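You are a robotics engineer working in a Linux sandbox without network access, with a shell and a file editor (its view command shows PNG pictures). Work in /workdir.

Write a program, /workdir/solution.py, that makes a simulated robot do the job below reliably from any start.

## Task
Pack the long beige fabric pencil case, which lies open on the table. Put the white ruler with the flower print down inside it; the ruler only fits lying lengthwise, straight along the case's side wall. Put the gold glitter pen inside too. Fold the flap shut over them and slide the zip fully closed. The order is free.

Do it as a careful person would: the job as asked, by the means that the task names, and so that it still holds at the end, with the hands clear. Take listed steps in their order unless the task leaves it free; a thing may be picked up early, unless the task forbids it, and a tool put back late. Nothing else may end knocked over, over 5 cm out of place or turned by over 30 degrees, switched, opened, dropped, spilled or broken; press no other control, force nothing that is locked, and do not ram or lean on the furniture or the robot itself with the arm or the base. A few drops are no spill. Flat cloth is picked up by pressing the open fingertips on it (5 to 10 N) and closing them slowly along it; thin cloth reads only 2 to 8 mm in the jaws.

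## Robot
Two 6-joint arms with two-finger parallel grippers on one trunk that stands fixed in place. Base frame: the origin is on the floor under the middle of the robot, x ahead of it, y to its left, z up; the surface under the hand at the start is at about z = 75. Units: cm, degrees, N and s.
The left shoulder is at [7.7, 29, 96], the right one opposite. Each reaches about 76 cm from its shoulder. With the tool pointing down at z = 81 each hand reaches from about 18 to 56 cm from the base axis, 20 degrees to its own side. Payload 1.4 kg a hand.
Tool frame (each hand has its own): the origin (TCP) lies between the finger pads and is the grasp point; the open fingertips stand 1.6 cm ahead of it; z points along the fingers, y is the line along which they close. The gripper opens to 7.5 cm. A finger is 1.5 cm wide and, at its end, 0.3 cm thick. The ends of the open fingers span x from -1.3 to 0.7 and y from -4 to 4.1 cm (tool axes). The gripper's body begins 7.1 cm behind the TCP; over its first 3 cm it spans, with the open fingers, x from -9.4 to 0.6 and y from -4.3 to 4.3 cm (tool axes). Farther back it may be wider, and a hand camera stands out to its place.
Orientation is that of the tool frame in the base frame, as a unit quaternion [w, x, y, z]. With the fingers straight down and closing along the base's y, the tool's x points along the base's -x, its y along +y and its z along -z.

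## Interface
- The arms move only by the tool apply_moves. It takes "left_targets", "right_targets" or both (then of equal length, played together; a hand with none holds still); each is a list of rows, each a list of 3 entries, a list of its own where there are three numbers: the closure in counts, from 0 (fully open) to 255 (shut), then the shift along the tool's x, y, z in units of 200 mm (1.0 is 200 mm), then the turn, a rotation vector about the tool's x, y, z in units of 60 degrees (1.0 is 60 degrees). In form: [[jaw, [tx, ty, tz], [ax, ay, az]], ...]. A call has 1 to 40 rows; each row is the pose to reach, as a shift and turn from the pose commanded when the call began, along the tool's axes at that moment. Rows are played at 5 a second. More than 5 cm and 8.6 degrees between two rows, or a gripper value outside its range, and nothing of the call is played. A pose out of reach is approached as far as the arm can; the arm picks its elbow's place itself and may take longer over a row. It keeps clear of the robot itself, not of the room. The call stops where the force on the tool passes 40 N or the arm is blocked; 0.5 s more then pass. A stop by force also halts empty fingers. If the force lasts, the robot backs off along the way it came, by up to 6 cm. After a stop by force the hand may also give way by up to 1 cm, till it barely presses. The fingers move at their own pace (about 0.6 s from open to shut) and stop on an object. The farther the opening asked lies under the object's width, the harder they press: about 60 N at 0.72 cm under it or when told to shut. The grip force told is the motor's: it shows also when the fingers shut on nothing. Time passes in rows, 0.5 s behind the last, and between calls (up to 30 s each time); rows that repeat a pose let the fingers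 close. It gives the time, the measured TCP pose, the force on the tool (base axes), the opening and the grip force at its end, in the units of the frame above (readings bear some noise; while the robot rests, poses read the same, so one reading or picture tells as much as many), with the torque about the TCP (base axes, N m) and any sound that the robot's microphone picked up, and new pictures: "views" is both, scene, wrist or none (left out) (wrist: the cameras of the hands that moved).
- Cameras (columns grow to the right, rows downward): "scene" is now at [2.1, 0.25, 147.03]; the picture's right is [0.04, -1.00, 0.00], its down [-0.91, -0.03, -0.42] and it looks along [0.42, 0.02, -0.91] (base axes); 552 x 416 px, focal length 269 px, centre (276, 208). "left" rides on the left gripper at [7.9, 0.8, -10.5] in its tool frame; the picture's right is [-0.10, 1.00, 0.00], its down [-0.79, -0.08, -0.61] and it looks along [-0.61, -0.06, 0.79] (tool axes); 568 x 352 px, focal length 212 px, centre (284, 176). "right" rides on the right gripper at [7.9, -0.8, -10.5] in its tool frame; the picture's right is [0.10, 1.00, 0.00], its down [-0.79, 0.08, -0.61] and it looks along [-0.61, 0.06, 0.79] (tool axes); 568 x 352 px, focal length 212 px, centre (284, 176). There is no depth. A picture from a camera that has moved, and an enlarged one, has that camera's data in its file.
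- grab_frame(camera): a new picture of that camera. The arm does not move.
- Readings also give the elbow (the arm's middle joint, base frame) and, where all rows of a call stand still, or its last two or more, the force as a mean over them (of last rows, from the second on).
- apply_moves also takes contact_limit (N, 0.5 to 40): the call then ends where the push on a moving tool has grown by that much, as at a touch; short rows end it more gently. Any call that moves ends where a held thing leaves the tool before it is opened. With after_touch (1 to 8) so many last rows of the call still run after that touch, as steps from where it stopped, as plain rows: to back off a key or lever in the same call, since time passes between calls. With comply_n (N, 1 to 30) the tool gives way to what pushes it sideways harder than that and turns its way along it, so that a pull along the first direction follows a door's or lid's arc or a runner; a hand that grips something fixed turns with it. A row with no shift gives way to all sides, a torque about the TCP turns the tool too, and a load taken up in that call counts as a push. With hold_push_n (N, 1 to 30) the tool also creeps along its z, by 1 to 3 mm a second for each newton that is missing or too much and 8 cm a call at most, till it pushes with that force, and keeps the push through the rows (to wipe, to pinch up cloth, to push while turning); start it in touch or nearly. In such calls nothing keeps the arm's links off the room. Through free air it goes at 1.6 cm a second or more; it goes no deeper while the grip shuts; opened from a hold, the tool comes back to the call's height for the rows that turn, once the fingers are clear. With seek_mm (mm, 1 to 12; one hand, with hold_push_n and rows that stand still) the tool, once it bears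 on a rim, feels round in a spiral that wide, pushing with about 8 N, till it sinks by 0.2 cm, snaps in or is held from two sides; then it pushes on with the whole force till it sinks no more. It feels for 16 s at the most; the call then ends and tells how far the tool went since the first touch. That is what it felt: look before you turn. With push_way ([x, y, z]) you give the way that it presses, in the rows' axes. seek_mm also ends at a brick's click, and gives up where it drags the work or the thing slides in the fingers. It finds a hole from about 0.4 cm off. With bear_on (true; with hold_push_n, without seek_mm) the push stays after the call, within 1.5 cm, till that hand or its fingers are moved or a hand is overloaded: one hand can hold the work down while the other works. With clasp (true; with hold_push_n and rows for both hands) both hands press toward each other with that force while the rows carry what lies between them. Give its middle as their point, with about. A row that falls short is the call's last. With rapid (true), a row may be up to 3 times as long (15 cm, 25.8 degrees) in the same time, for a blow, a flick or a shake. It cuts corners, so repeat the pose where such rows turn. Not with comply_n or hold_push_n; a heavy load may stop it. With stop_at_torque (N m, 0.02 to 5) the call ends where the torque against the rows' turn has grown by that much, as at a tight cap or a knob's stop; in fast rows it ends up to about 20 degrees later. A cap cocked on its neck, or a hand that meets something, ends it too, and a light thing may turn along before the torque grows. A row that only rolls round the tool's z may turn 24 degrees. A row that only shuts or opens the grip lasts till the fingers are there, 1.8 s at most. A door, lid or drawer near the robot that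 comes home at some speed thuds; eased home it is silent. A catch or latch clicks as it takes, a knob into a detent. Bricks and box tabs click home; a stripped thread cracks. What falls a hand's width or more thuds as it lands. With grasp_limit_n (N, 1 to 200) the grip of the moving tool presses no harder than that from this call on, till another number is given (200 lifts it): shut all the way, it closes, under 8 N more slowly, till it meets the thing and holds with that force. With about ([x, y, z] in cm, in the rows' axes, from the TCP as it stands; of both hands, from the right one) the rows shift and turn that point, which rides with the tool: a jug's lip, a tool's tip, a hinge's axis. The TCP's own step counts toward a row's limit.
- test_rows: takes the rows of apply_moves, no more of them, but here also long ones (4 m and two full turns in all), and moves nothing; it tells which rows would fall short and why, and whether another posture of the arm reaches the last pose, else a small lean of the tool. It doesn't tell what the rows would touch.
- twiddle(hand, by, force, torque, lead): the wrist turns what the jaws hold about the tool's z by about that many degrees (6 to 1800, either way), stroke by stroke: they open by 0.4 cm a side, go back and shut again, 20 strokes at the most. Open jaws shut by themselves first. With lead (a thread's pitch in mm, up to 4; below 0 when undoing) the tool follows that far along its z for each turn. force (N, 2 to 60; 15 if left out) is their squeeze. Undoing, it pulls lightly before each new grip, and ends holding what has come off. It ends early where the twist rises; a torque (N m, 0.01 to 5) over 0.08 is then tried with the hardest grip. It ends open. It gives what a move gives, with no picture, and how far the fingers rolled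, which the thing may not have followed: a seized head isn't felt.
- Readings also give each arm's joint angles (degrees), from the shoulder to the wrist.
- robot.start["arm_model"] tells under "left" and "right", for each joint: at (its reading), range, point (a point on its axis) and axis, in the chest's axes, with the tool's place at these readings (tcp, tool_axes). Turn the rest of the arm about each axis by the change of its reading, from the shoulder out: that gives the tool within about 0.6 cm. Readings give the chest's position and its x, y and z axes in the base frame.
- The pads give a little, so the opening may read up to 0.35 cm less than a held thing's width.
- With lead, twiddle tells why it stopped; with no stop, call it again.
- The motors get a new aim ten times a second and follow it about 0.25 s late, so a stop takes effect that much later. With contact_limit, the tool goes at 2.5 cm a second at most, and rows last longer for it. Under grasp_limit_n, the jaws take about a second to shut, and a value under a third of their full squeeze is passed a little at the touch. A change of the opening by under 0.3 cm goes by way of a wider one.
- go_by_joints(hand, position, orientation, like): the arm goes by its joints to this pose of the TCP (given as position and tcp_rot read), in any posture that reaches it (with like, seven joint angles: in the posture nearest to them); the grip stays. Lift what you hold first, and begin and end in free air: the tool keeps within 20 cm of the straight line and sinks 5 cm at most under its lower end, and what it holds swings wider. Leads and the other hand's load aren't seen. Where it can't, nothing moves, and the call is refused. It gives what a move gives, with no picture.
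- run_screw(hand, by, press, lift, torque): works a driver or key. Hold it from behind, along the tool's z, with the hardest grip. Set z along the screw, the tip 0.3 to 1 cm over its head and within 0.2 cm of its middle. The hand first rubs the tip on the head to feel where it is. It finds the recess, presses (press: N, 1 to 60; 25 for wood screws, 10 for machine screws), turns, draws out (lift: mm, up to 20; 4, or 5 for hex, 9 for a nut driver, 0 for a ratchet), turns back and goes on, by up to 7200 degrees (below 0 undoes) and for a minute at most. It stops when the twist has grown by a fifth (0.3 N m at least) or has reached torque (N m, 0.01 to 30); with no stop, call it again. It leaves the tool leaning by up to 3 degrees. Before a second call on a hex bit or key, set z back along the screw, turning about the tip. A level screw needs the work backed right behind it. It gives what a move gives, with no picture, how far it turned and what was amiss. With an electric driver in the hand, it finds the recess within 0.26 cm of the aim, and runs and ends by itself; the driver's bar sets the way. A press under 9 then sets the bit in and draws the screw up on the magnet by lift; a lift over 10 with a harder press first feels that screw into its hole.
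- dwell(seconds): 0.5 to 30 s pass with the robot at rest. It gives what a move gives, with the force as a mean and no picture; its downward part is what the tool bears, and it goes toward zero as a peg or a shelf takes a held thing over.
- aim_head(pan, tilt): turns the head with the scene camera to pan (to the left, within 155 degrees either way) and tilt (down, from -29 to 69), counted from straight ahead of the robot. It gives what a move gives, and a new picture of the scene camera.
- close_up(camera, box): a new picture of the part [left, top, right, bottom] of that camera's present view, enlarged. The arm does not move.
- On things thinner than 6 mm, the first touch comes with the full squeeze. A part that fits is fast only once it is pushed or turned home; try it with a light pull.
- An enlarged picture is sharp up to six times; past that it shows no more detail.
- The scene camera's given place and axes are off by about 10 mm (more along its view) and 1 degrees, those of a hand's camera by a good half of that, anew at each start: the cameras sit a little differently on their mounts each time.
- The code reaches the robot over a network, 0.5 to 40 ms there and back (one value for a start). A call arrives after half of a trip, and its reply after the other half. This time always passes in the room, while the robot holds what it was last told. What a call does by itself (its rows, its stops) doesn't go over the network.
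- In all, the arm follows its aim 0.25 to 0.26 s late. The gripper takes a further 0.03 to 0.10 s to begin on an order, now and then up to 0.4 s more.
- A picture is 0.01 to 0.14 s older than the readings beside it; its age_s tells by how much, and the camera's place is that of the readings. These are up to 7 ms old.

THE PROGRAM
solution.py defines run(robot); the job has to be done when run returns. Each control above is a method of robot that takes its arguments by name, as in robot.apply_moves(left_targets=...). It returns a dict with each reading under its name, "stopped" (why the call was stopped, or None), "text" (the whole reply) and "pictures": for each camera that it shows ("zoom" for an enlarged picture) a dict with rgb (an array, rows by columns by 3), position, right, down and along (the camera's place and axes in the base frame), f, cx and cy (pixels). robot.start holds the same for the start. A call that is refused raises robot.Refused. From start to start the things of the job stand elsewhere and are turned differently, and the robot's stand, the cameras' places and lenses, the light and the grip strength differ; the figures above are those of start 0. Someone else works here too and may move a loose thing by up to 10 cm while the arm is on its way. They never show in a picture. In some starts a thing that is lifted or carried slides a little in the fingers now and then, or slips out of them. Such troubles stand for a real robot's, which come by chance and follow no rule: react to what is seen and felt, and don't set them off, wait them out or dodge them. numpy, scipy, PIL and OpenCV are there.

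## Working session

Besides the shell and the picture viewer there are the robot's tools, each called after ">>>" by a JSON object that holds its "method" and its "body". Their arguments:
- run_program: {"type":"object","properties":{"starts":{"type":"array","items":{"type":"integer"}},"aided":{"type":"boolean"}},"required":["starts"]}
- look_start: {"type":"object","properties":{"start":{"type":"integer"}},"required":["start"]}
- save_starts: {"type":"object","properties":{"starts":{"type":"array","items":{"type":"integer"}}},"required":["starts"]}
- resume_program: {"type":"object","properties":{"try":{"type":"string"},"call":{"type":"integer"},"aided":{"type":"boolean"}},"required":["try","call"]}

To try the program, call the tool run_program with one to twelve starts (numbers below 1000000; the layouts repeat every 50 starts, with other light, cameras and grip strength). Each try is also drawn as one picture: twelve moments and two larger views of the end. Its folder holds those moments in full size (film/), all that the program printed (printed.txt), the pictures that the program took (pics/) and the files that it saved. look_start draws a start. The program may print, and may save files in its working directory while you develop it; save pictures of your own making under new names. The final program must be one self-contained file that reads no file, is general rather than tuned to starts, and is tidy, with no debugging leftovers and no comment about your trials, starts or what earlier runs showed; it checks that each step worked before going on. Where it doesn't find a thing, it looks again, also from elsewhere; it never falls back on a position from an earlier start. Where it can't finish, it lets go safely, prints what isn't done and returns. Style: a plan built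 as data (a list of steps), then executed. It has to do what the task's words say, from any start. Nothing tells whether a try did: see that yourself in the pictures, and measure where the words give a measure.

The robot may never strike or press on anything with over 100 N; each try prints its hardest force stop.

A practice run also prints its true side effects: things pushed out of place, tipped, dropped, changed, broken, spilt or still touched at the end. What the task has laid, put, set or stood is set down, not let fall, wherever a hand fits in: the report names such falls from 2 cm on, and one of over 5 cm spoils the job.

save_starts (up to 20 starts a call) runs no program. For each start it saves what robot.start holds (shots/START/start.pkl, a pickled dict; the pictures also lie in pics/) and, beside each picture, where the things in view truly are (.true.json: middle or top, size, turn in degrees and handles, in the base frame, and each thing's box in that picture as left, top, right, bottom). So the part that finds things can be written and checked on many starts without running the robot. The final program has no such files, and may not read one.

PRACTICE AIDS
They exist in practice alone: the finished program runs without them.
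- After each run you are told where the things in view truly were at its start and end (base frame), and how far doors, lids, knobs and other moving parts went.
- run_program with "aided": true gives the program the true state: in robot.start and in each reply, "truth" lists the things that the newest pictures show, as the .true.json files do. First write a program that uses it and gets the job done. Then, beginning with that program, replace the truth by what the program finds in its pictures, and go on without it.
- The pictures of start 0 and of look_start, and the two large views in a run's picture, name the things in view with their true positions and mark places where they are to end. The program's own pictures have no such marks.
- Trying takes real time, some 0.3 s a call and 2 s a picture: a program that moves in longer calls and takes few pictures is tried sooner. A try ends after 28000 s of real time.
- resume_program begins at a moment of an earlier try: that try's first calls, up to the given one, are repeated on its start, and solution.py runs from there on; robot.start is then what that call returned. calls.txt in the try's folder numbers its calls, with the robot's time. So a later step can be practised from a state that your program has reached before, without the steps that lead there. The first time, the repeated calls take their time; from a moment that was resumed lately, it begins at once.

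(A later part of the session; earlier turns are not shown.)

```bash
cd /workdir && for f in runs/03[5-9]*/log.txt runs/04[0-5]*/log.txt; do awk -v f=${f:5:13} '/^Trying to put the (ruler|pen)/ && /left the tool|slipped|not seen in/ {print f, substr(last,1,22), "|", substr($0,19,90); getline; print "       ", substr($0,1,110)} /^  \[/ {last=$0}' $f; done | sed 's/into the case: //; s/arm stopped short: stopped in//'
```

```text
035_start233/   [101s] lifted l gap  | ruler the left  row 13 (left hand): the held t
            ruler at [43.3 22.7 75.1] in case [ 13.72 -25.1    0.1 ] z[0.  0.2] yaw 48 tilt 0
035_start233/   [215s] gripped r gap | pen the right  row 7 (right hand): the held th
            pen at [ 47.6 -20.8  75.6] in case [-4.54 14.72  0.6 ] z[0.  1.2] yaw -55 tilt 0
035_start237/   [171s] lifted l gap  | ruler the left  row 7 (left hand): the held th
            ruler at [41.6 22.4 75.1] in case [-14.63 -16.61   0.1 ] z[0.  0.2] yaw -24 tilt 0
035_start237/   [263s] lifted r gap  | pen the pen slipped out
            pen at [ 43.8 -22.5  76.1] in case [11.26 20.26  1.1 ] z[0.  2.1] yaw -41 tilt 4
035_start237/   [292s] lifted r gap  | pen the pen slipped out
            pen at [ 41.4 -22.8  75.6] in case [13.34 19.02  0.6 ] z[-0.2  1.4] yaw -45 tilt 45
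036_start244/   [95s] lifted l gap 2 | ruler the left  row 9 (left hand): the held th
            ruler at [35.7 23.4 75.1] in case [ -1.99 -18.14   0.1 ] z[0.  0.2] yaw -1 tilt 0
036_start244/   [140s] gripped l gap | ruler the left  row 6 (left hand): the held th
            ruler at [35.7 23.6 75.1] in case [ -2.12 -18.29   0.1 ] z[0.  0.2] yaw -1 tilt 0
036_start245/   [94s] lifted l gap 3 | ruler the left  row 10 (left hand): the held t
            ruler at [36.2 24.7 75.1] in case [ 34.4  -12.84   0.1 ] z[0.  0.2] yaw -89 tilt 0
036_start245/   [190s] gripped r gap | pen the right  row 7 (right hand): the held th
            pen at [ 39.  -35.7  75.6] in case [-21.35  10.06   0.6 ] z[0.  1.2] yaw -42 tilt 0
037_start264/   [104s] lifted l gap  | ruler the left  row 3 (left hand): the held th
            ruler at [33.6  8.8 75.1] in case [  6.02 -11.42   0.1 ] z[0.  0.2] yaw -3 tilt 0
037_start264/   [148s] lifted l gap  | ruler the left  row 5 (left hand): the held th
            ruler at [34.3 12.2 75.1] in case [  2.72 -12.52   0.1 ] z[0.  0.2] yaw -10 tilt 0
037_start264/   [193s] gripped l gap | ruler the left  row 6 (left hand): the held th
            ruler at [34.4 12.3 75.1] in case [  2.59 -12.48   0.1 ] z[0.  0.2] yaw -9 tilt 0
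037_start264/   [292s] gripped l gap | pen the left  row 6 (left hand): the held thin
            pen at [48.6 -7.8 75.6] in case [12.76  9.91  0.6 ] z[0.  1.2] yaw 86 tilt 0
037_start264/   [350s] lifted l gap  | pen the pen slipped out
            pen at [ 44.4 -14.   75.6] in case [20.23  9.37  0.6 ] z[-0.2  1.4] yaw 89 tilt 45
040_start370/   [94s] lifted l gap 3 | ruler the left  row 4 (left hand): the held th
            ruler at [38.7 -0.7 75.1] in case [-5.52 16.22  0.1 ] z[0.  0.2] yaw 47 tilt 0
040_start396/   [149s] lifted l gap  | pen the pen slipped out
            pen at [33.4 -8.9 75.6] in case [11.49 15.46  0.6 ] z[0.  1.2] yaw -86 tilt 0
041_start418/   [102s] lifted l gap  | ruler the left  row 6 (left hand): the held th
            ruler at [37.1 19.9 75.1] in case [-31.06 -12.66   0.1 ] z[0.  0.2] yaw -76 tilt 0
042_start541/   [93s] lifted l gap 3 | ruler the left  row 8 (left hand): the held th
            ruler at [36.6  9.7 75.1] in case [ -4.7 -18.4   0.1] z[0.  0.2] yaw 69 tilt 180
042_start570/   [225s] lifted l gap  | pen the pen slipped out
            pen at [37.5 -8.3 75.6] in case [-14.01  22.01   0.6 ] z[0.  1.2] yaw 24 tilt 0
043_start527/   [100s] gripped l gap | ruler the left  row 7 (left hand): the held th
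            ruler at [39.8 33.1 75.1] in case [38.37 13.37  0.1 ] z[0.  0.2] yaw -90 tilt 0
043_start547/   [103s] lifted l gap  | ruler the left  row 23 (left hand): the held t
            ruler at [39.6 12.7 75.1] in case [ 8.76 13.77  0.1 ] z[0.  0.2] yaw -42 tilt 0
043_start547/   [144s] lifted l gap  | ruler the left  row 6 (left hand): the held th
            ruler at [41.6 20.6 75.1] in case [15.9 17.7  0.1] z[0.  0.2] yaw -30 tilt 0
043_start620/   [99s] lifted l gap 2 | ruler the left  row 9 (left hand): the held th
            ruler at [41.4 11.  77.4] in case [-0.21  7.72  2.4 ] z[0.  4.8] yaw 62 tilt 17
043_start620/   [144s] lifted r gap  | ruler the ruler is not seen in the hand
            ruler at [37.3 -8.  85.7] in case [-13.42  21.97  10.7 ] z[ 9.3 12.1] yaw 44 tilt 40
045_start529/   [102s] gripped l gap | ruler the left  row 7 (left hand): the held th
            ruler at [43.4 32.  75.1] in case [20.65  0.3   0.1 ] z[0.  0.2] yaw -51 tilt 180
045_start770/   [189s] lifted l gap  | pen the pen slipped out
            pen at [ 41.2 -16.6  75.5] in case [-22.93  23.74   0.5 ] z[-0.1  1.1] yaw 41 tilt 96
```

```bash
cd /workdir && for d in 035_start237 041_start420; do grep -B9 "does not go in" runs/$d/log.txt | cut -c1-215; echo; done; echo; grep -h " in [lr] gap.*ruler in" runs/04[0-5]*/log.txt | awk 'NR%2==0' | sed 's/.*miss//; s/err(tool).*//' | head -70
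```

```text
  load l q 0.83 change [-0.14  0.01 -0.08] [0.02 3.7  0.12] err [-1.26  0.33  0.12]
  [106s] met l gap 2.99 miss [0.41 0.12 0.03] | ruler in case [-15.25 -18.54   8.9 ] z[ 5.4 12.4] yaw -28 tilt 38 err(tool) [ 0.97  0.31 -0.8 ] | case [ 0.5  -0.82  0.  ] 1 t0 flap 110.0 zip 16.0
   >> stopped in row 2 (left hand): the held thing left the tool; the commanded pose is now the measured one []
  [110s] taken r gap 0.13 miss [ 0.01 -0.01 -0.01] | ruler in case [-15.11 -18.53   8.7 ] z[ 5.4 12.1] yaw -27 tilt 38 err(tool) [ 1.38 -0.29 -0.01] | case [ 0.5  -0.82  0.  ] 1 t0 flap 110.0 zip 16.0
  load r q 0.99 change [-0.45  0.03 -0.38] [-0.04  0.47 -0.01] err [-0.87  0.32  0.07]
  sight case r q 0.99 change [-0.05 -0.3   0.06] [0.23 0.06 0.23] err [ 0.55 -0.51 -0.06]
  [120s] over r gap 0.13 miss [-0.1  -0.01 -0.11] | ruler in case [-0.6  -3.21  7.4 ] z[5.8 9. ] yaw 4 tilt 109 err(tool) [ 0.39  1.35 -0.35] | case [ 0.55 -0.52 -0.06] 1 t0 flap 110.0
  [122s] in r gap 0.13 miss [0.12 0.04 0.02] | ruler in case [ 0.16 -1.9   3.9 ] z[1.3 6.6] yaw -24 tilt 108 err(tool) [ 0.51  1.31 -0.24] | case [ 0.55 -0.52 -0.06] 1 t0 flap 110.0
  [124s] in r gap 0.11 miss [-0.01  0.23  0.7 ] | ruler in case [ 0.11 -1.48  2.6 ] z[0.3 4.9] yaw -18 tilt 109 err(tool) [ 0.39  1.29 -0.41] | case [ 0.33 -0.48 -0.06] 1 t0 flap 110.0
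Trying to put the ruler into the case: the ruler does not go in

  [190s] lifted r gap 3.04 miss [-0.16 -0.07 -0.21] | ruler in case [ 3.84 10.12  6.8 ] z[6.6 6.9] yaw 10 tilt 0 err(tool) [-0.61 -0.63 -0.18] | case [-0.92  0.47  0.  ] 1 t0 flap 108.8
  load r q 0.99 change [-0.14  0.03  0.1 ] [-0.    1.48 -0.32] err [ 0.82 -0.12  0.83]
  [197s] met r gap 3.04 miss [-0.    0.08  0.25] | ruler in case [ 5.09 -9.4   9.  ] z[ 5.7 12.3] yaw -10 tilt 58 err(tool) [-0.85 -0.14 -0.78] | case [-0.92  0.47  0.  ] 1 t0 flap 108.8
   >> stopped in row 2 (right hand): the held thing left the tool; the commanded pose is now the measured one []
  [201s] taken l gap 0.10 miss [-0.    0.02 -0.03] | ruler in case [ 5.05 -9.72  8.9 ] z[ 5.5 12.3] yaw -9 tilt 59 err(tool) [-0.89 -0.65  0.18] | case [-0.92  0.47  0.  ] 1 t0 flap 108.8
  load l q 1.00 change [ 0.13  0.03 -0.14] [0.03 0.58 0.17] err [0.76 0.02 0.8 ]
  sight case l q 0.97 change [0.08 0.38 0.11] [ 0.29 -0.64  0.9 ] err [-0.98  0.12 -0.09]
  [212s] over l gap 0.10 miss [-0.11  0.12 -0.1 ] | ruler in case [-0.29 -0.06  7.8 ] z[ 4.8 10.8] yaw -46 tilt 101 err(tool) [-0.74 -0.36  0.35] | case [-1.    0.11 -0.11] 0 t0 flap 108.8
  [215s] in l gap 0.10 miss [ 0.59 -0.55  1.26] | ruler in case [ 0.22 -0.06  5.8 ] z[3.7 7.8] yaw -22 tilt 100 err(tool) [-0.84 -0.44  0.03] | case [-1.41  0.13 -0.11] 0 t0 flap 108.8
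Trying to put the ruler into the case: the ruler does not go in


 [ 0.   -0.07 -0.01] | ruler in case [-0.12 -1.04  2.  ] z[0.4 3.6] yaw -1 tilt 100 
 [0.28 0.15 0.33] | ruler in case [ 0.  -0.5  2.8] z[1.2 4.5] yaw -3 tilt 109 
 [ 0.06 -0.05  0.04] | ruler in case [ 0.23 -1.31  2.4 ] z[0.8 4.1] yaw 7 tilt 100 
 [-0.04 -0.01  0.13] | ruler in case [ 0.53 -0.88  2.6 ] z[0.9 4.3] yaw 4 tilt 108 
 [-0.02  0.03  0.01] | ruler in case [ 0.09 -0.9   2.3 ] z[0.6 3.9] yaw -5 tilt 108 
 [0.05 0.06 0.17] | ruler in case [ 0.04 -0.81  1.9 ] z[0.4 3.5] yaw 1 tilt 109 
 [-0.05  0.02  0.16] | ruler in case [ 0.33 -0.83  2.5 ] z[0.8 4.1] yaw -6 tilt 100 
 [0.2  0.13 0.18] | ruler in case [ 0.23 -1.28  2.6 ] z[1.  4.2] yaw 1 tilt 101 
 [0.05 0.05 0.58] | ruler in case [ 0.26 -1.19  2.8 ] z[1.1 4.5] yaw -6 tilt 100 
 [0.07 0.07 0.2 ] | ruler in case [-0.25 -0.51  3.  ] z[1.5 4.5] yaw -1 tilt 107 
 [-0.15  0.09 -0.11] | ruler in case [-0.37 -1.04  2.  ] z[0.3 3.6] yaw 5 tilt 100 
 [0.12 0.01 0.24] | ruler in case [ 0.07 -1.51  3.2 ] z[1.7 4.7] yaw 0 tilt 101 
 [ 0.03 -0.13  0.04] | ruler in case [ 0.23 -1.08  2.  ] z[0.4 3.5] yaw -1 tilt 100 
 [-0.25 -0.35 -0.2 ] | ruler in case [ 0.23 -0.79  2.4 ] z[0.3 4.4] yaw -12 tilt 108 
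 [0.04 0.1  0.13] | ruler in case [ 0.14 -0.91  2.  ] z[0.5 3.5] yaw 2 tilt 108 
 [0.02 0.01 0.1 ] | ruler in case [ 0.29 -0.96  4.5 ] z[2.9 6. ] yaw 0 tilt 79 
 [0.09 0.09 0.33] | ruler in case [-0.07 -0.8   4.6 ] z[3.1 6.2] yaw 0 tilt 98 
 [0.14 0.08 0.25] | ruler in case [ 0.41 -1.46  4.9 ] z[3.4 6.5] yaw 0 tilt 100 
 [0.25 0.08 0.31] | ruler in case [ 0.49 -1.68  4.5 ] z[2.9 6.1] yaw -2 tilt 100 
 [-0.08  0.24  0.15] | ruler in case [ 0.06 -1.53  4.3 ] z[2.4 6.3] yaw -9 tilt 109 
 [ 0.11  0.   -0.05] | ruler in case [ 0.23 -0.67  4.3 ] z[2.6 5.9] yaw -4 tilt 100 
 [0.26 0.14 0.4 ] | ruler in case [ 0.5  -1.88  5.  ] z[3.4 6.6] yaw -3 tilt 100 
 [ 0.03  0.07 -0.15] | ruler in case [ 0.13 -0.89  4.6 ] z[3.1 6.1] yaw 0 tilt 101 
 [-0.01  0.04  0.1 ] | ruler in case [-0.52 -0.99  4.5 ] z[2.9 6.1] yaw -2 tilt 101 
 [-0.08  0.15  0.14] | ruler in case [ 0.45 -0.93  4.5 ] z[3.  6.1] yaw -1 tilt 100 
 [-0.06  0.1   0.11] | ruler in case [ 0.  -0.7  4.9] z[3.4 6.4] yaw -1 tilt 75 
 [ 0.14  0.06 -0.06] | ruler in case [ 0.42 -1.09  4.6 ] z[3.  6.2] yaw -4 tilt 102 
 [ 0.19 -0.12 -0.01] | ruler in case [ 0.37 -0.87  4.3 ] z[2.5 6. ] yaw -8 tilt 100 
 [0.13 0.17 0.23] | ruler in case [ 0.2 -1.3  5.1] z[3.3 6.8] yaw -7 tilt 109 
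 [0.07 0.07 0.16] | ruler in case [-0.49 -0.81  4.7 ] z[3.  6.4] yaw -6 tilt 101 
 [0.18 0.06 0.16] | ruler in case [-0.26 -1.63  4.8 ] z[3.3 6.3] yaw 0 tilt 109 
 [ 0.05 -0.07  0.22] | ruler in case [ 0.2  -1.89  5.3 ] z[3.5 7. ] yaw -8 tilt 100 
 [0.05 0.12 0.08] | ruler in case [ 0.23 -0.59  4.6 ] z[2.8 6.4] yaw -12 tilt 100 
 [0.05 0.06 0.08] | ruler in case [-0.02 -0.71  4.2 ] z[1.8 6.6] yaw -31 tilt 100 
 [0.03 0.09 0.12] | ruler in case [ 0.4 -0.9  4.1] z[2.5 5.8] yaw 5 tilt 107 
 [ 0.11 -0.01  0.16] | ruler in case [ 0.39 -1.01  4.6 ] z[2.9 6.2] yaw -3 tilt 100 
 [ 0.19 -0.06  0.05] | ruler in case [ 0.39 -1.01  4.3 ] z[2.6 5.9] yaw -4 tilt 100 
 [ 0.09 -0.02 -0.  ] | ruler in case [ 0.39 -1.01  4.2 ] z[2.6 5.8] yaw -3 tilt 100 
 [ 0.1  -0.07  0.  ] | ruler in case [ 0.31 -0.95  4.3 ] z[2.6 6. ] yaw -5 tilt 100 
 [0.02 0.02 0.09] | ruler in case [-0.05 -0.72  4.6 ] z[3.  6.2] yaw 3 tilt 100 
 [0.1  0.02 0.38] | ruler in case [-0.21 -1.02  5.4 ] z[3.7 7. ] yaw 5 tilt 79 
 [ 0.04 -0.07  0.09] | ruler in case [ 0.15 -1.76  4.6 ] z[2.9 6.2] yaw -4 tilt 108 
 [0.19 0.04 0.13] | ruler in case [ 0.48 -1.58  4.7 ] z[3.  6.4] yaw -6 tilt 101 
 [ 0.17 -0.13  0.32] | ruler in case [ 0.45 -0.93  4.6 ] z[3.  6.3] yaw -4 tilt 100 
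 [-0.02 -0.17  0.02] | ruler in case [ 0.4  -0.65  4.4 ] z[2.6 6.3] yaw -13 tilt 100 
```

```bash
cd /workdir && sed -n 110,280p src/b_vision.py; sed -n '/left the tool/,/set down/p' runs/043_start620/log.txt | head -24 | cut -c1-220
```

```text
        points, normals = points[seen], normals[seen]
        profile = strength(base[seen, None] + steps[:, None] * normals[:, None], normals[:, None])

        def across(x):
            return (view.pixels(carry(pose_of(x[:-1]), points)) * normals).sum(1) + x[-1]

        middle = profile[:, 1:-1]
        peaks = np.where((middle >= profile[:, :-2]) & (middle > profile[:, 2:]), middle, 0)
        rows, peak = np.arange(len(points)), (peaks * np.exp(-(steps[1:-1] / reach) ** 2)).argmax(1)
        a, b, c = (profile[rows, peak + k] for k in range(3))
        found = across(x) + steps[peak + 1] + np.clip(0.25 * (a - c) / np.minimum(a - 2 * b + c, -1e-6), -0.25, 0.25)
        trust = np.clip(3 * peaks[rows, peak] - 0.3, 0, 1)
        jacobian = np.stack([(across(x + 1e-3 * d) - across(x)) / 1e-3 for d in np.eye(len(x))], 1)
        for _ in range(3):
            miss = found - across(x)
            weight = trust / (1 + (miss / (0.3 + 0.3 * reach)) ** 2) / (2 + 0.1 * reach ** 2)
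            x = x + np.linalg.solve(jacobian.T * weight @ jacobian + np.diag(spread ** -2.0),
                                    jacobian.T @ (weight * miss) - x / spread ** 2)
    return x, float(np.mean(trust * (abs(found - across(x)) < 1.0 + view.f / 500)))


MOUNTS = {'left': shift(7.925, 0.756, -10.435) @ turn(-28.44, -31.38, 91.77),
          'right': shift(7.906, -0.772, -10.452) @ turn(-30.58, -27.73, 81.12)}
FINGER = np.array([[-4.47, 0, -4.2], [-0.84, 0, 1.21], [-0.05, 0, 1.5], [0.5, 0.15, 1.72], [0.5, 0.32, 1.55],
                   [0.5, 0.81, -1.1], [0.5, 2.2, -4.45]])


def finger(sign, gap):
    """The outline of a finger as its hand's camera sees it, in the tool's frame."""
    return (FINGER + [0, gap / 2, 0]) * [1, sign, 1]


def find_mount(side, pictures):
    """The camera's place on the hand, from the edges of the open fingers that all these pictures share."""
    views = [View(picture) for picture in pictures]
    logs = [np.log(cv2.GaussianBlur(v.rgb, (0, 0), 0.8) + 15) for v in views]

    def strength(pixels, normals):
        slopes = [norm(sample(log, pixels + normals / 2) - sample(log, pixels - normals / 2), axis=-1) for log in logs]
        return np.mean([s / (s + 0.1) for s in slopes], axis=0)

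    def edges(pose):
        chains = [along_chain(views[0], pose, finger(sign, 7.5)[::sign], 0.2) for sign in (1, -1)]
        return [np.vstack(part) for part in zip(*chains)]

    points, normals = edges(inv(MOUNTS[side]))
    shifts = np.mgrid[-12:13, -12:13, -16:17:4].reshape(3, -1).T / 10
    scores = strength(views[0].pixels(carry(inv(MOUNTS[side]), points[::2]) - shifts[:, None]), normals[::2]).mean(1)
    rough = MOUNTS[side] @ shift(*shifts[scores.argmax()])

    def mount(x):
        return rough @ shift(*x[:3]) @ turn(*x[3:6])

    x, quality = fit(views[0], edges, strength, lambda x: inv(mount(x)), [0.5] * 3 + [0.4] * 3, (4, 3, 2, 2, 1.5))
    return mount(x), quality


def fingers(gap):
    return np.vstack([finger(sign, gap) for sign in (1, -1)])


def hand_view(picture, tool, mount, gap):
    """A hand camera's picture, with the gripper masked."""
    view = View(picture, tool @ mount)
    for sign in (1, -1):
        root = [[0.5, sign * (gap / 2 + 3.0), -6.0], [-4.5, sign * gap / 2, -6.0]]
        view.hide(carry(tool, np.vstack([finger(sign, gap), root])))
    view.clear[max(int(view.project(carry(tool, [0.6, 0, -5.0]))[1]), 0):] = 0
    return view


def prism(xs, section):
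    """The points of a cross-section (y, z) at each of the xs."""
    return np.array([[x, y, z] for x in xs for y, z in section])


def rounded(half_width, half_height, middle, power=2.0, count=20):
    """An oval cross-section about this height; a higher power makes it more square."""
    angles = np.linspace(0, 2 * np.pi, count, endpoint=False)
    ring = np.stack([np.cos(angles), np.sin(angles)], 1)
    return ring / (abs(ring) ** power).sum(1, keepdims=True) ** (1 / power) * [half_width, half_height] + [0, middle]


# A shape is a list of convex bodies, each given by its corners.
BODY = np.vstack([prism((-9.2, 9.2), rounded(2.39, 2.05, 2.02, 3.6)),
                  prism((-7.7, 7.7), rounded(2.44, 2.09, 2.02, 3.6))])
FLAP = prism((-7.92, 7.92), [(-2.62, 2.67), (-3.32, 3.33), (-3.97, 4.76)])
RULER = prism((-8.2, 8.2), [(-1.55, 0), (1.55, 0), (1.55, 0.2), (-1.55, 0.2)])
BARREL = prism((-6.1, 6.1), rounded(0.55, 0.55, 0.55, count=12))
PEN_ENDS = prism((-7.45, 7.45), rounded(0.24, 0.24, 0.55, count=8))
OPEN_CASE, SHUT_CASE = [BODY, FLAP], [BODY]
SHAPES = {'case': [OPEN_CASE, SHUT_CASE], 'ruler': [[RULER]], 'pen': [[BARREL, PEN_ENDS]]}
CORNERS = {name: np.vstack(shapes[0]) for name, shapes in SHAPES.items()}
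BRIGHT, WARM = np.float32([(1.5, 0, -0.5), (2.8, 0, -2.7)])  # tones that tell things from dark and from white ground


def rough_places(view, tone, shape, guess, span, yaws, count, cell=0.2):
    """The best matches (score, place) of the shape, on the desk within span (x, y) of the guess and turned by a yaw.

    A match has more of the tone (weights for red, green and blue) inside its outline than outside.
    """
    height = DESK + np.vstack(shape)[:, 2].mean()
    rim = int(15 / cell)
    nx, ny = (int(s / cell) + rim for s in span)
    grid = np.mgrid[-nx:nx + 1, -ny:ny + 1].transpose(1, 2, 0) * cell + guess[:2, 3]
    pixels = view.project(np.dstack([grid, np.full(grid.shape[:2], height)]))
    from_above = cv2.GaussianBlur(sample(view.soft, pixels) @ tone, (0, 0), 1.0)
    slopes = np.stack(np.gradient(from_above), -1) * view.sees(pixels)[..., None]
    slopes = cv2.GaussianBlur(np.float32(slopes / (norm(slopes, axis=-1, keepdims=True) + 6)), (0, 0), 0.2 / cell)
    eye, maps = view.pose[:3, 3], []

    def on_level(pixels):
        rays = np.c_[(pixels - view.centre) / view.f, np.ones(len(pixels))] @ view.pose[:3, :3].T
        return (eye + rays * (height - eye[2]) / np.minimum(rays[:, 2:], -1e-3))[:, :2]

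    for yaw in yaws:
        pose = inv(view.pose) @ guess @ turn(z=yaw)
        points, normals = outline(view, pose, shape, 0.7)
        pixels = view.pixels(carry(pose, points))
        spots = on_level(pixels)
        tangents = on_level(pixels + 0.1 * normals[:, ::-1] * [1, -1]) - spots
        inward = tangents[:, ::-1] * [1, -1] / np.maximum(norm(tangents, axis=1, keepdims=True), 1e-9)
        inward *= -np.sign((inward * (on_level(pixels + 0.1 * normals) - spots)).sum(1, keepdims=True))
        cells = np.clip(np.round((spots - guess[:2, 3]) / cell).astype(int) + rim, 0, 2 * rim)
        maps.append(sum(slopes[i:i + 2 * (nx - rim) + 1, j:j + 2 * (ny - rim) + 1] @ np.float32(n)
                        for (i, j), n in zip(cells, inward)) / len(cells))
    maps, places, near = np.array(maps), [], int(1.5 / cell)
    for _ in range(count):
        k, i, j = np.unravel_index(maps.argmax(), maps.shape)
        pose = shift((i - nx + rim) * cell, (j - ny + rim) * cell) @ guess @ turn(z=yaws[k])
        places.append((float(maps[k, i, j]), pose))
        alike = np.cos(np.radians(np.subtract(yaws, yaws[k]))) > 0.9
        maps[alike, max(i - near, 0):i + near, max(j - near, 0):j + near] = -1
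    return places


def match(view, shape, pose_of, spread, reach=16):
    """Fits the shape first to where its colours end, then to the sharp edges. Returns x and the quality."""
    def by_colour(pixels, normals):
        return slope(likeness, pixels, normals, 3.0)

    def by_step(pixels, normals):
        middle = pixels[:, [pixels.shape[1] // 2]]
        step = slope(view.soft, middle, normals, 5.0)
        rise = (slope(view.soft, pixels, normals) * step).sum(-1) / (norm(step, axis=-1) + 1e-3)
        return rise / (abs(rise) + 6) * np.clip(2 * slope(likeness, middle, normals, 6.0) + 0.2, 0, 1)

    def edges(pose):
        return outline(view, pose, shape)

    x = np.zeros(len(spread) + 1)
    for reaches in ((reach, reach, 0.7 * reach), (0.7 * reach, reach / 2, 6, 4, 3, 3)):
        likeness = view.likeness(shape, pose_of(x[:-1]))
        x, _ = fit(view, edges, by_colour, pose_of, spread, reaches, x)
    return fit(view, edges, by_step, pose_of, spread, (2.5, 2, 2), x)


def refine(view, shape, guess, spread, reach=12):
    """Fits the shape's pose, which may shift and turn from the guess by the spread. Returns quality and pose."""
    def moved(x):
        return guess @ shift(*x[:3]) @ turn(*x[3:6])

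    x, quality = match(view, shape, lambda x: inv(view.pose) @ moved(x), spread, reach)
    return quality, moved(x)


def search(view, shape, guess, spread, span=3.0, yaws=range(-9, 10, 3)):
    """The best fit of a shape that lies on the desk near the guess."""
    starts = [guess] + [start for tone, count in ((BRIGHT, 2), (WARM, 1))
                        for _, start in rough_places(view, tone, shape, guess, (span, span), yaws, count)]
    return max((refine(view, shape, start, spread) for start in starts), key=lambda found: found[0])
   >> stopped in row 9 (left hand): the held thing left the tool; the commanded pose is now the measured one []
Trying to put the ruler into the case: the left arm stopped short: stopped in row 9 (left hand): the held thing left the tool; the commanded pose is now the measured one
    ruler at [41.4 11.  77.4] in case [-0.21  7.72  2.4 ] z[0.  4.8] yaw 62 tilt 17
    pen at [ 42.3 -17.8  75.6] in case [-24.32  23.5    0.6 ] z[0.  1.2] yaw 43 tilt 0
survey case [np.float64(1.33), np.float64(0.8), np.float64(0.81)]
survey case [np.float64(1.33), np.float64(0.8), np.float64(0.81), np.float64(1.38), np.float64(0.91), np.float64(0.86)]
survey case [np.float64(1.33), np.float64(0.8), np.float64(0.81), np.float64(1.38), np.float64(0.91), np.float64(0.86), np.float64(1.5), np.float64(0.93), np.float64(0.86)]
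survey ruler [np.float64(1.63), np.float64(1.55), np.float64(1.51)]
survey pen [np.float64(1.64), np.float64(1.58), np.float64(1.57)]
ruler plan 23 0 right (20, 10, 180, 15)
meeting 10.17772592289047 [37.  -6.  83.5] [33. 15. -4.] room 9.743715388184857
  sight ruler r q 0.92 change [-0.19  0.17  0.1 ] [ 0.01 -0.54  0.06] err [ 0.58 -1.16  2.19]
hover (3.5, 2) 4.7 3.2
  sight ruler r q 0.75 change [ 0.29 -0.19  0.45] [ 0.08 -0.38 -1.7 ] err [ 0.31 -0.96  1.75]
  [141s] gripped r gap 2.93 miss [0.21 0.26 0.66] | ruler in case [0.03 7.55 2.4 ] z[0.  4.8] yaw 62 tilt 17 err(tool) [-0.92 -0.88 -2.23] | case [-1.18  0.03 -0.  ] -1 t0 flap 110.0 zip 16.0
aside 0.0
  [144s] lifted r gap 2.93 miss [0.21 0.13 0.21] | ruler in case [-0.13  7.66 10.2 ] z[ 7.9 12.6] yaw 62 tilt 17 err(tool) [-0.89 -0.97 -2.16] | case [-1.18  0.03 -0.  ] -1 t0 flap 110.0 zip 16.0
  load r q 0.33 change [0.29 0.   0.21] [-0.01  1.68 -0.19] err [-0.69 -0.3   2.56]
Trying to put the ruler into the case: the ruler is not seen in the hand
    ruler at [37.3 -8.  85.7] in case [-13.42  21.97  10.7 ] z[ 9.3 12.1] yaw 44 tilt 40
    pen at [ 42.3 -17.8  75.6] in case [-24.32  23.5    0.6 ] z[0.  1.2] yaw 43 tilt 0
set down ruler 13 [38. -4.] -30 0
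```

```bash
cd /workdir && ls runs/046_start1046/pics/*_[lr]*.png | sed -n 13,22p; python -c "
import cv2,numpy as np
d='runs/046_start1046/pics/'
a=[cv2.imread(d+n) for n in ('070_right.png','134_left.png')]+[cv2.imread('runs/043_start620/'+n) for n in ('v02_ruler.jpg','v03_ruler.jpg')]
cv2.imwrite('m.png',np.vstack([np.hstack(a[:2]),np.hstack(a[2:])]))"
```

```text
runs/046_start1046/pics/041_left.png
runs/046_start1046/pics/045_left.png
runs/046_start1046/pics/057_left.png
runs/046_start1046/pics/066_left.png
runs/046_start1046/pics/070_right.png
runs/046_start1046/pics/099_right.png
runs/046_start1046/pics/101_right.png
runs/046_start1046/pics/134_left.png
runs/046_start1046/pics/159_left.png
runs/046_start1046/pics/184_left.png
```

View /workdir/m.png

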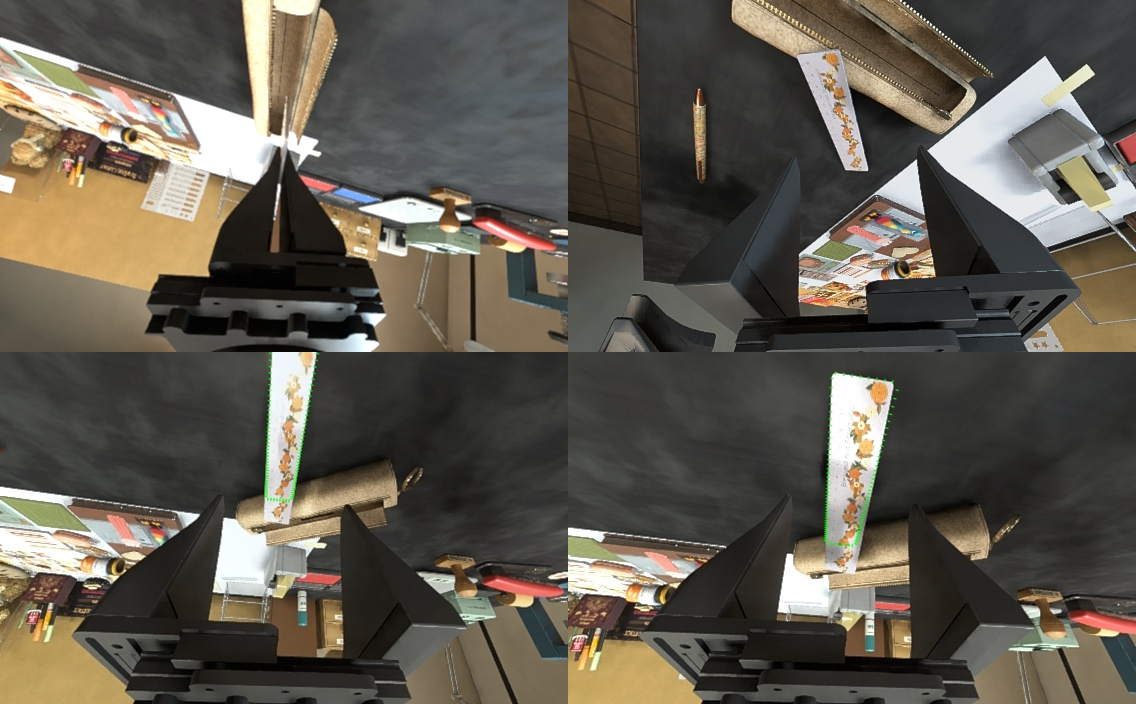

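```bash
cd /workdir && cmp solution.py final_046.py && echo same && wc -l solution.py && ls runs | tail -15 && ls runs/046_start1138 && for d in runs/046_*; do echo "== $d"; cat $d/printed.txt | sort | uniq -c | head -12; done
```

```text
same
1341 solution.py
045_start586
045_start720
045_start770
046_start1011
046_start1023
046_start1034
046_start1046
046_start1059
046_start1065
046_start1070
046_start1082
046_start1090
046_start1104
046_start1116
046_start1138
calls.txt
film
film.png
pics
printed.txt
solution.py
== runs/046_start1011
      1 The ruler and the pen are in the case, and its zip is closed.
== runs/046_start1023
      1 The ruler and the pen are in the case, and its zip is closed.
      1 Trying to close the zip: the fingers missed the slider
== runs/046_start1034
      1 The ruler and the pen are in the case, and its zip is closed.
      1 Trying to close the zip: the left arm stopped short: out of reach
== runs/046_start1046
      1 Not done: put the ruler into the case; put the pen into the case; fold the flap shut; close the zip; leave the case in its place
      1 Trying to put the ruler into the case: the right arm stopped short: stopped in row 6 (right hand): the held thing left the tool; the commanded pose is now the measured one
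      1 Trying to put the ruler into the case: the ruler does not go in
     23 Trying to put the ruler into the case: the ruler is not where it was
== runs/046_start1059
      1 The ruler and the pen are in the case, and its zip is closed.
      1 Trying to put the pen into the case: the pen is not where it was
== runs/046_start1065
      1 The ruler and the pen are in the case, and its zip is closed.
== runs/046_start1070
      1 The ruler and the pen are in the case, and its zip is closed.
      1 Trying to put the pen into the case: the pen is not where it was
      1 Trying to put the ruler into the case: the right arm stopped short: stopped in row 7 (right hand): the held thing left the tool; the commanded pose is now the measured one
== runs/046_start1082
      1 The ruler and the pen are in the case, and its zip is closed.
== runs/046_start1090
      1 The ruler and the pen are in the case, and its zip is closed.
== runs/046_start1104
      1 The ruler and the pen are in the case, and its zip is closed.
== runs/046_start1116
      1 The ruler and the pen are in the case, and its zip is closed.
== runs/046_start1138
      1 The ruler and the pen are in the case, and its zip is closed.
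```

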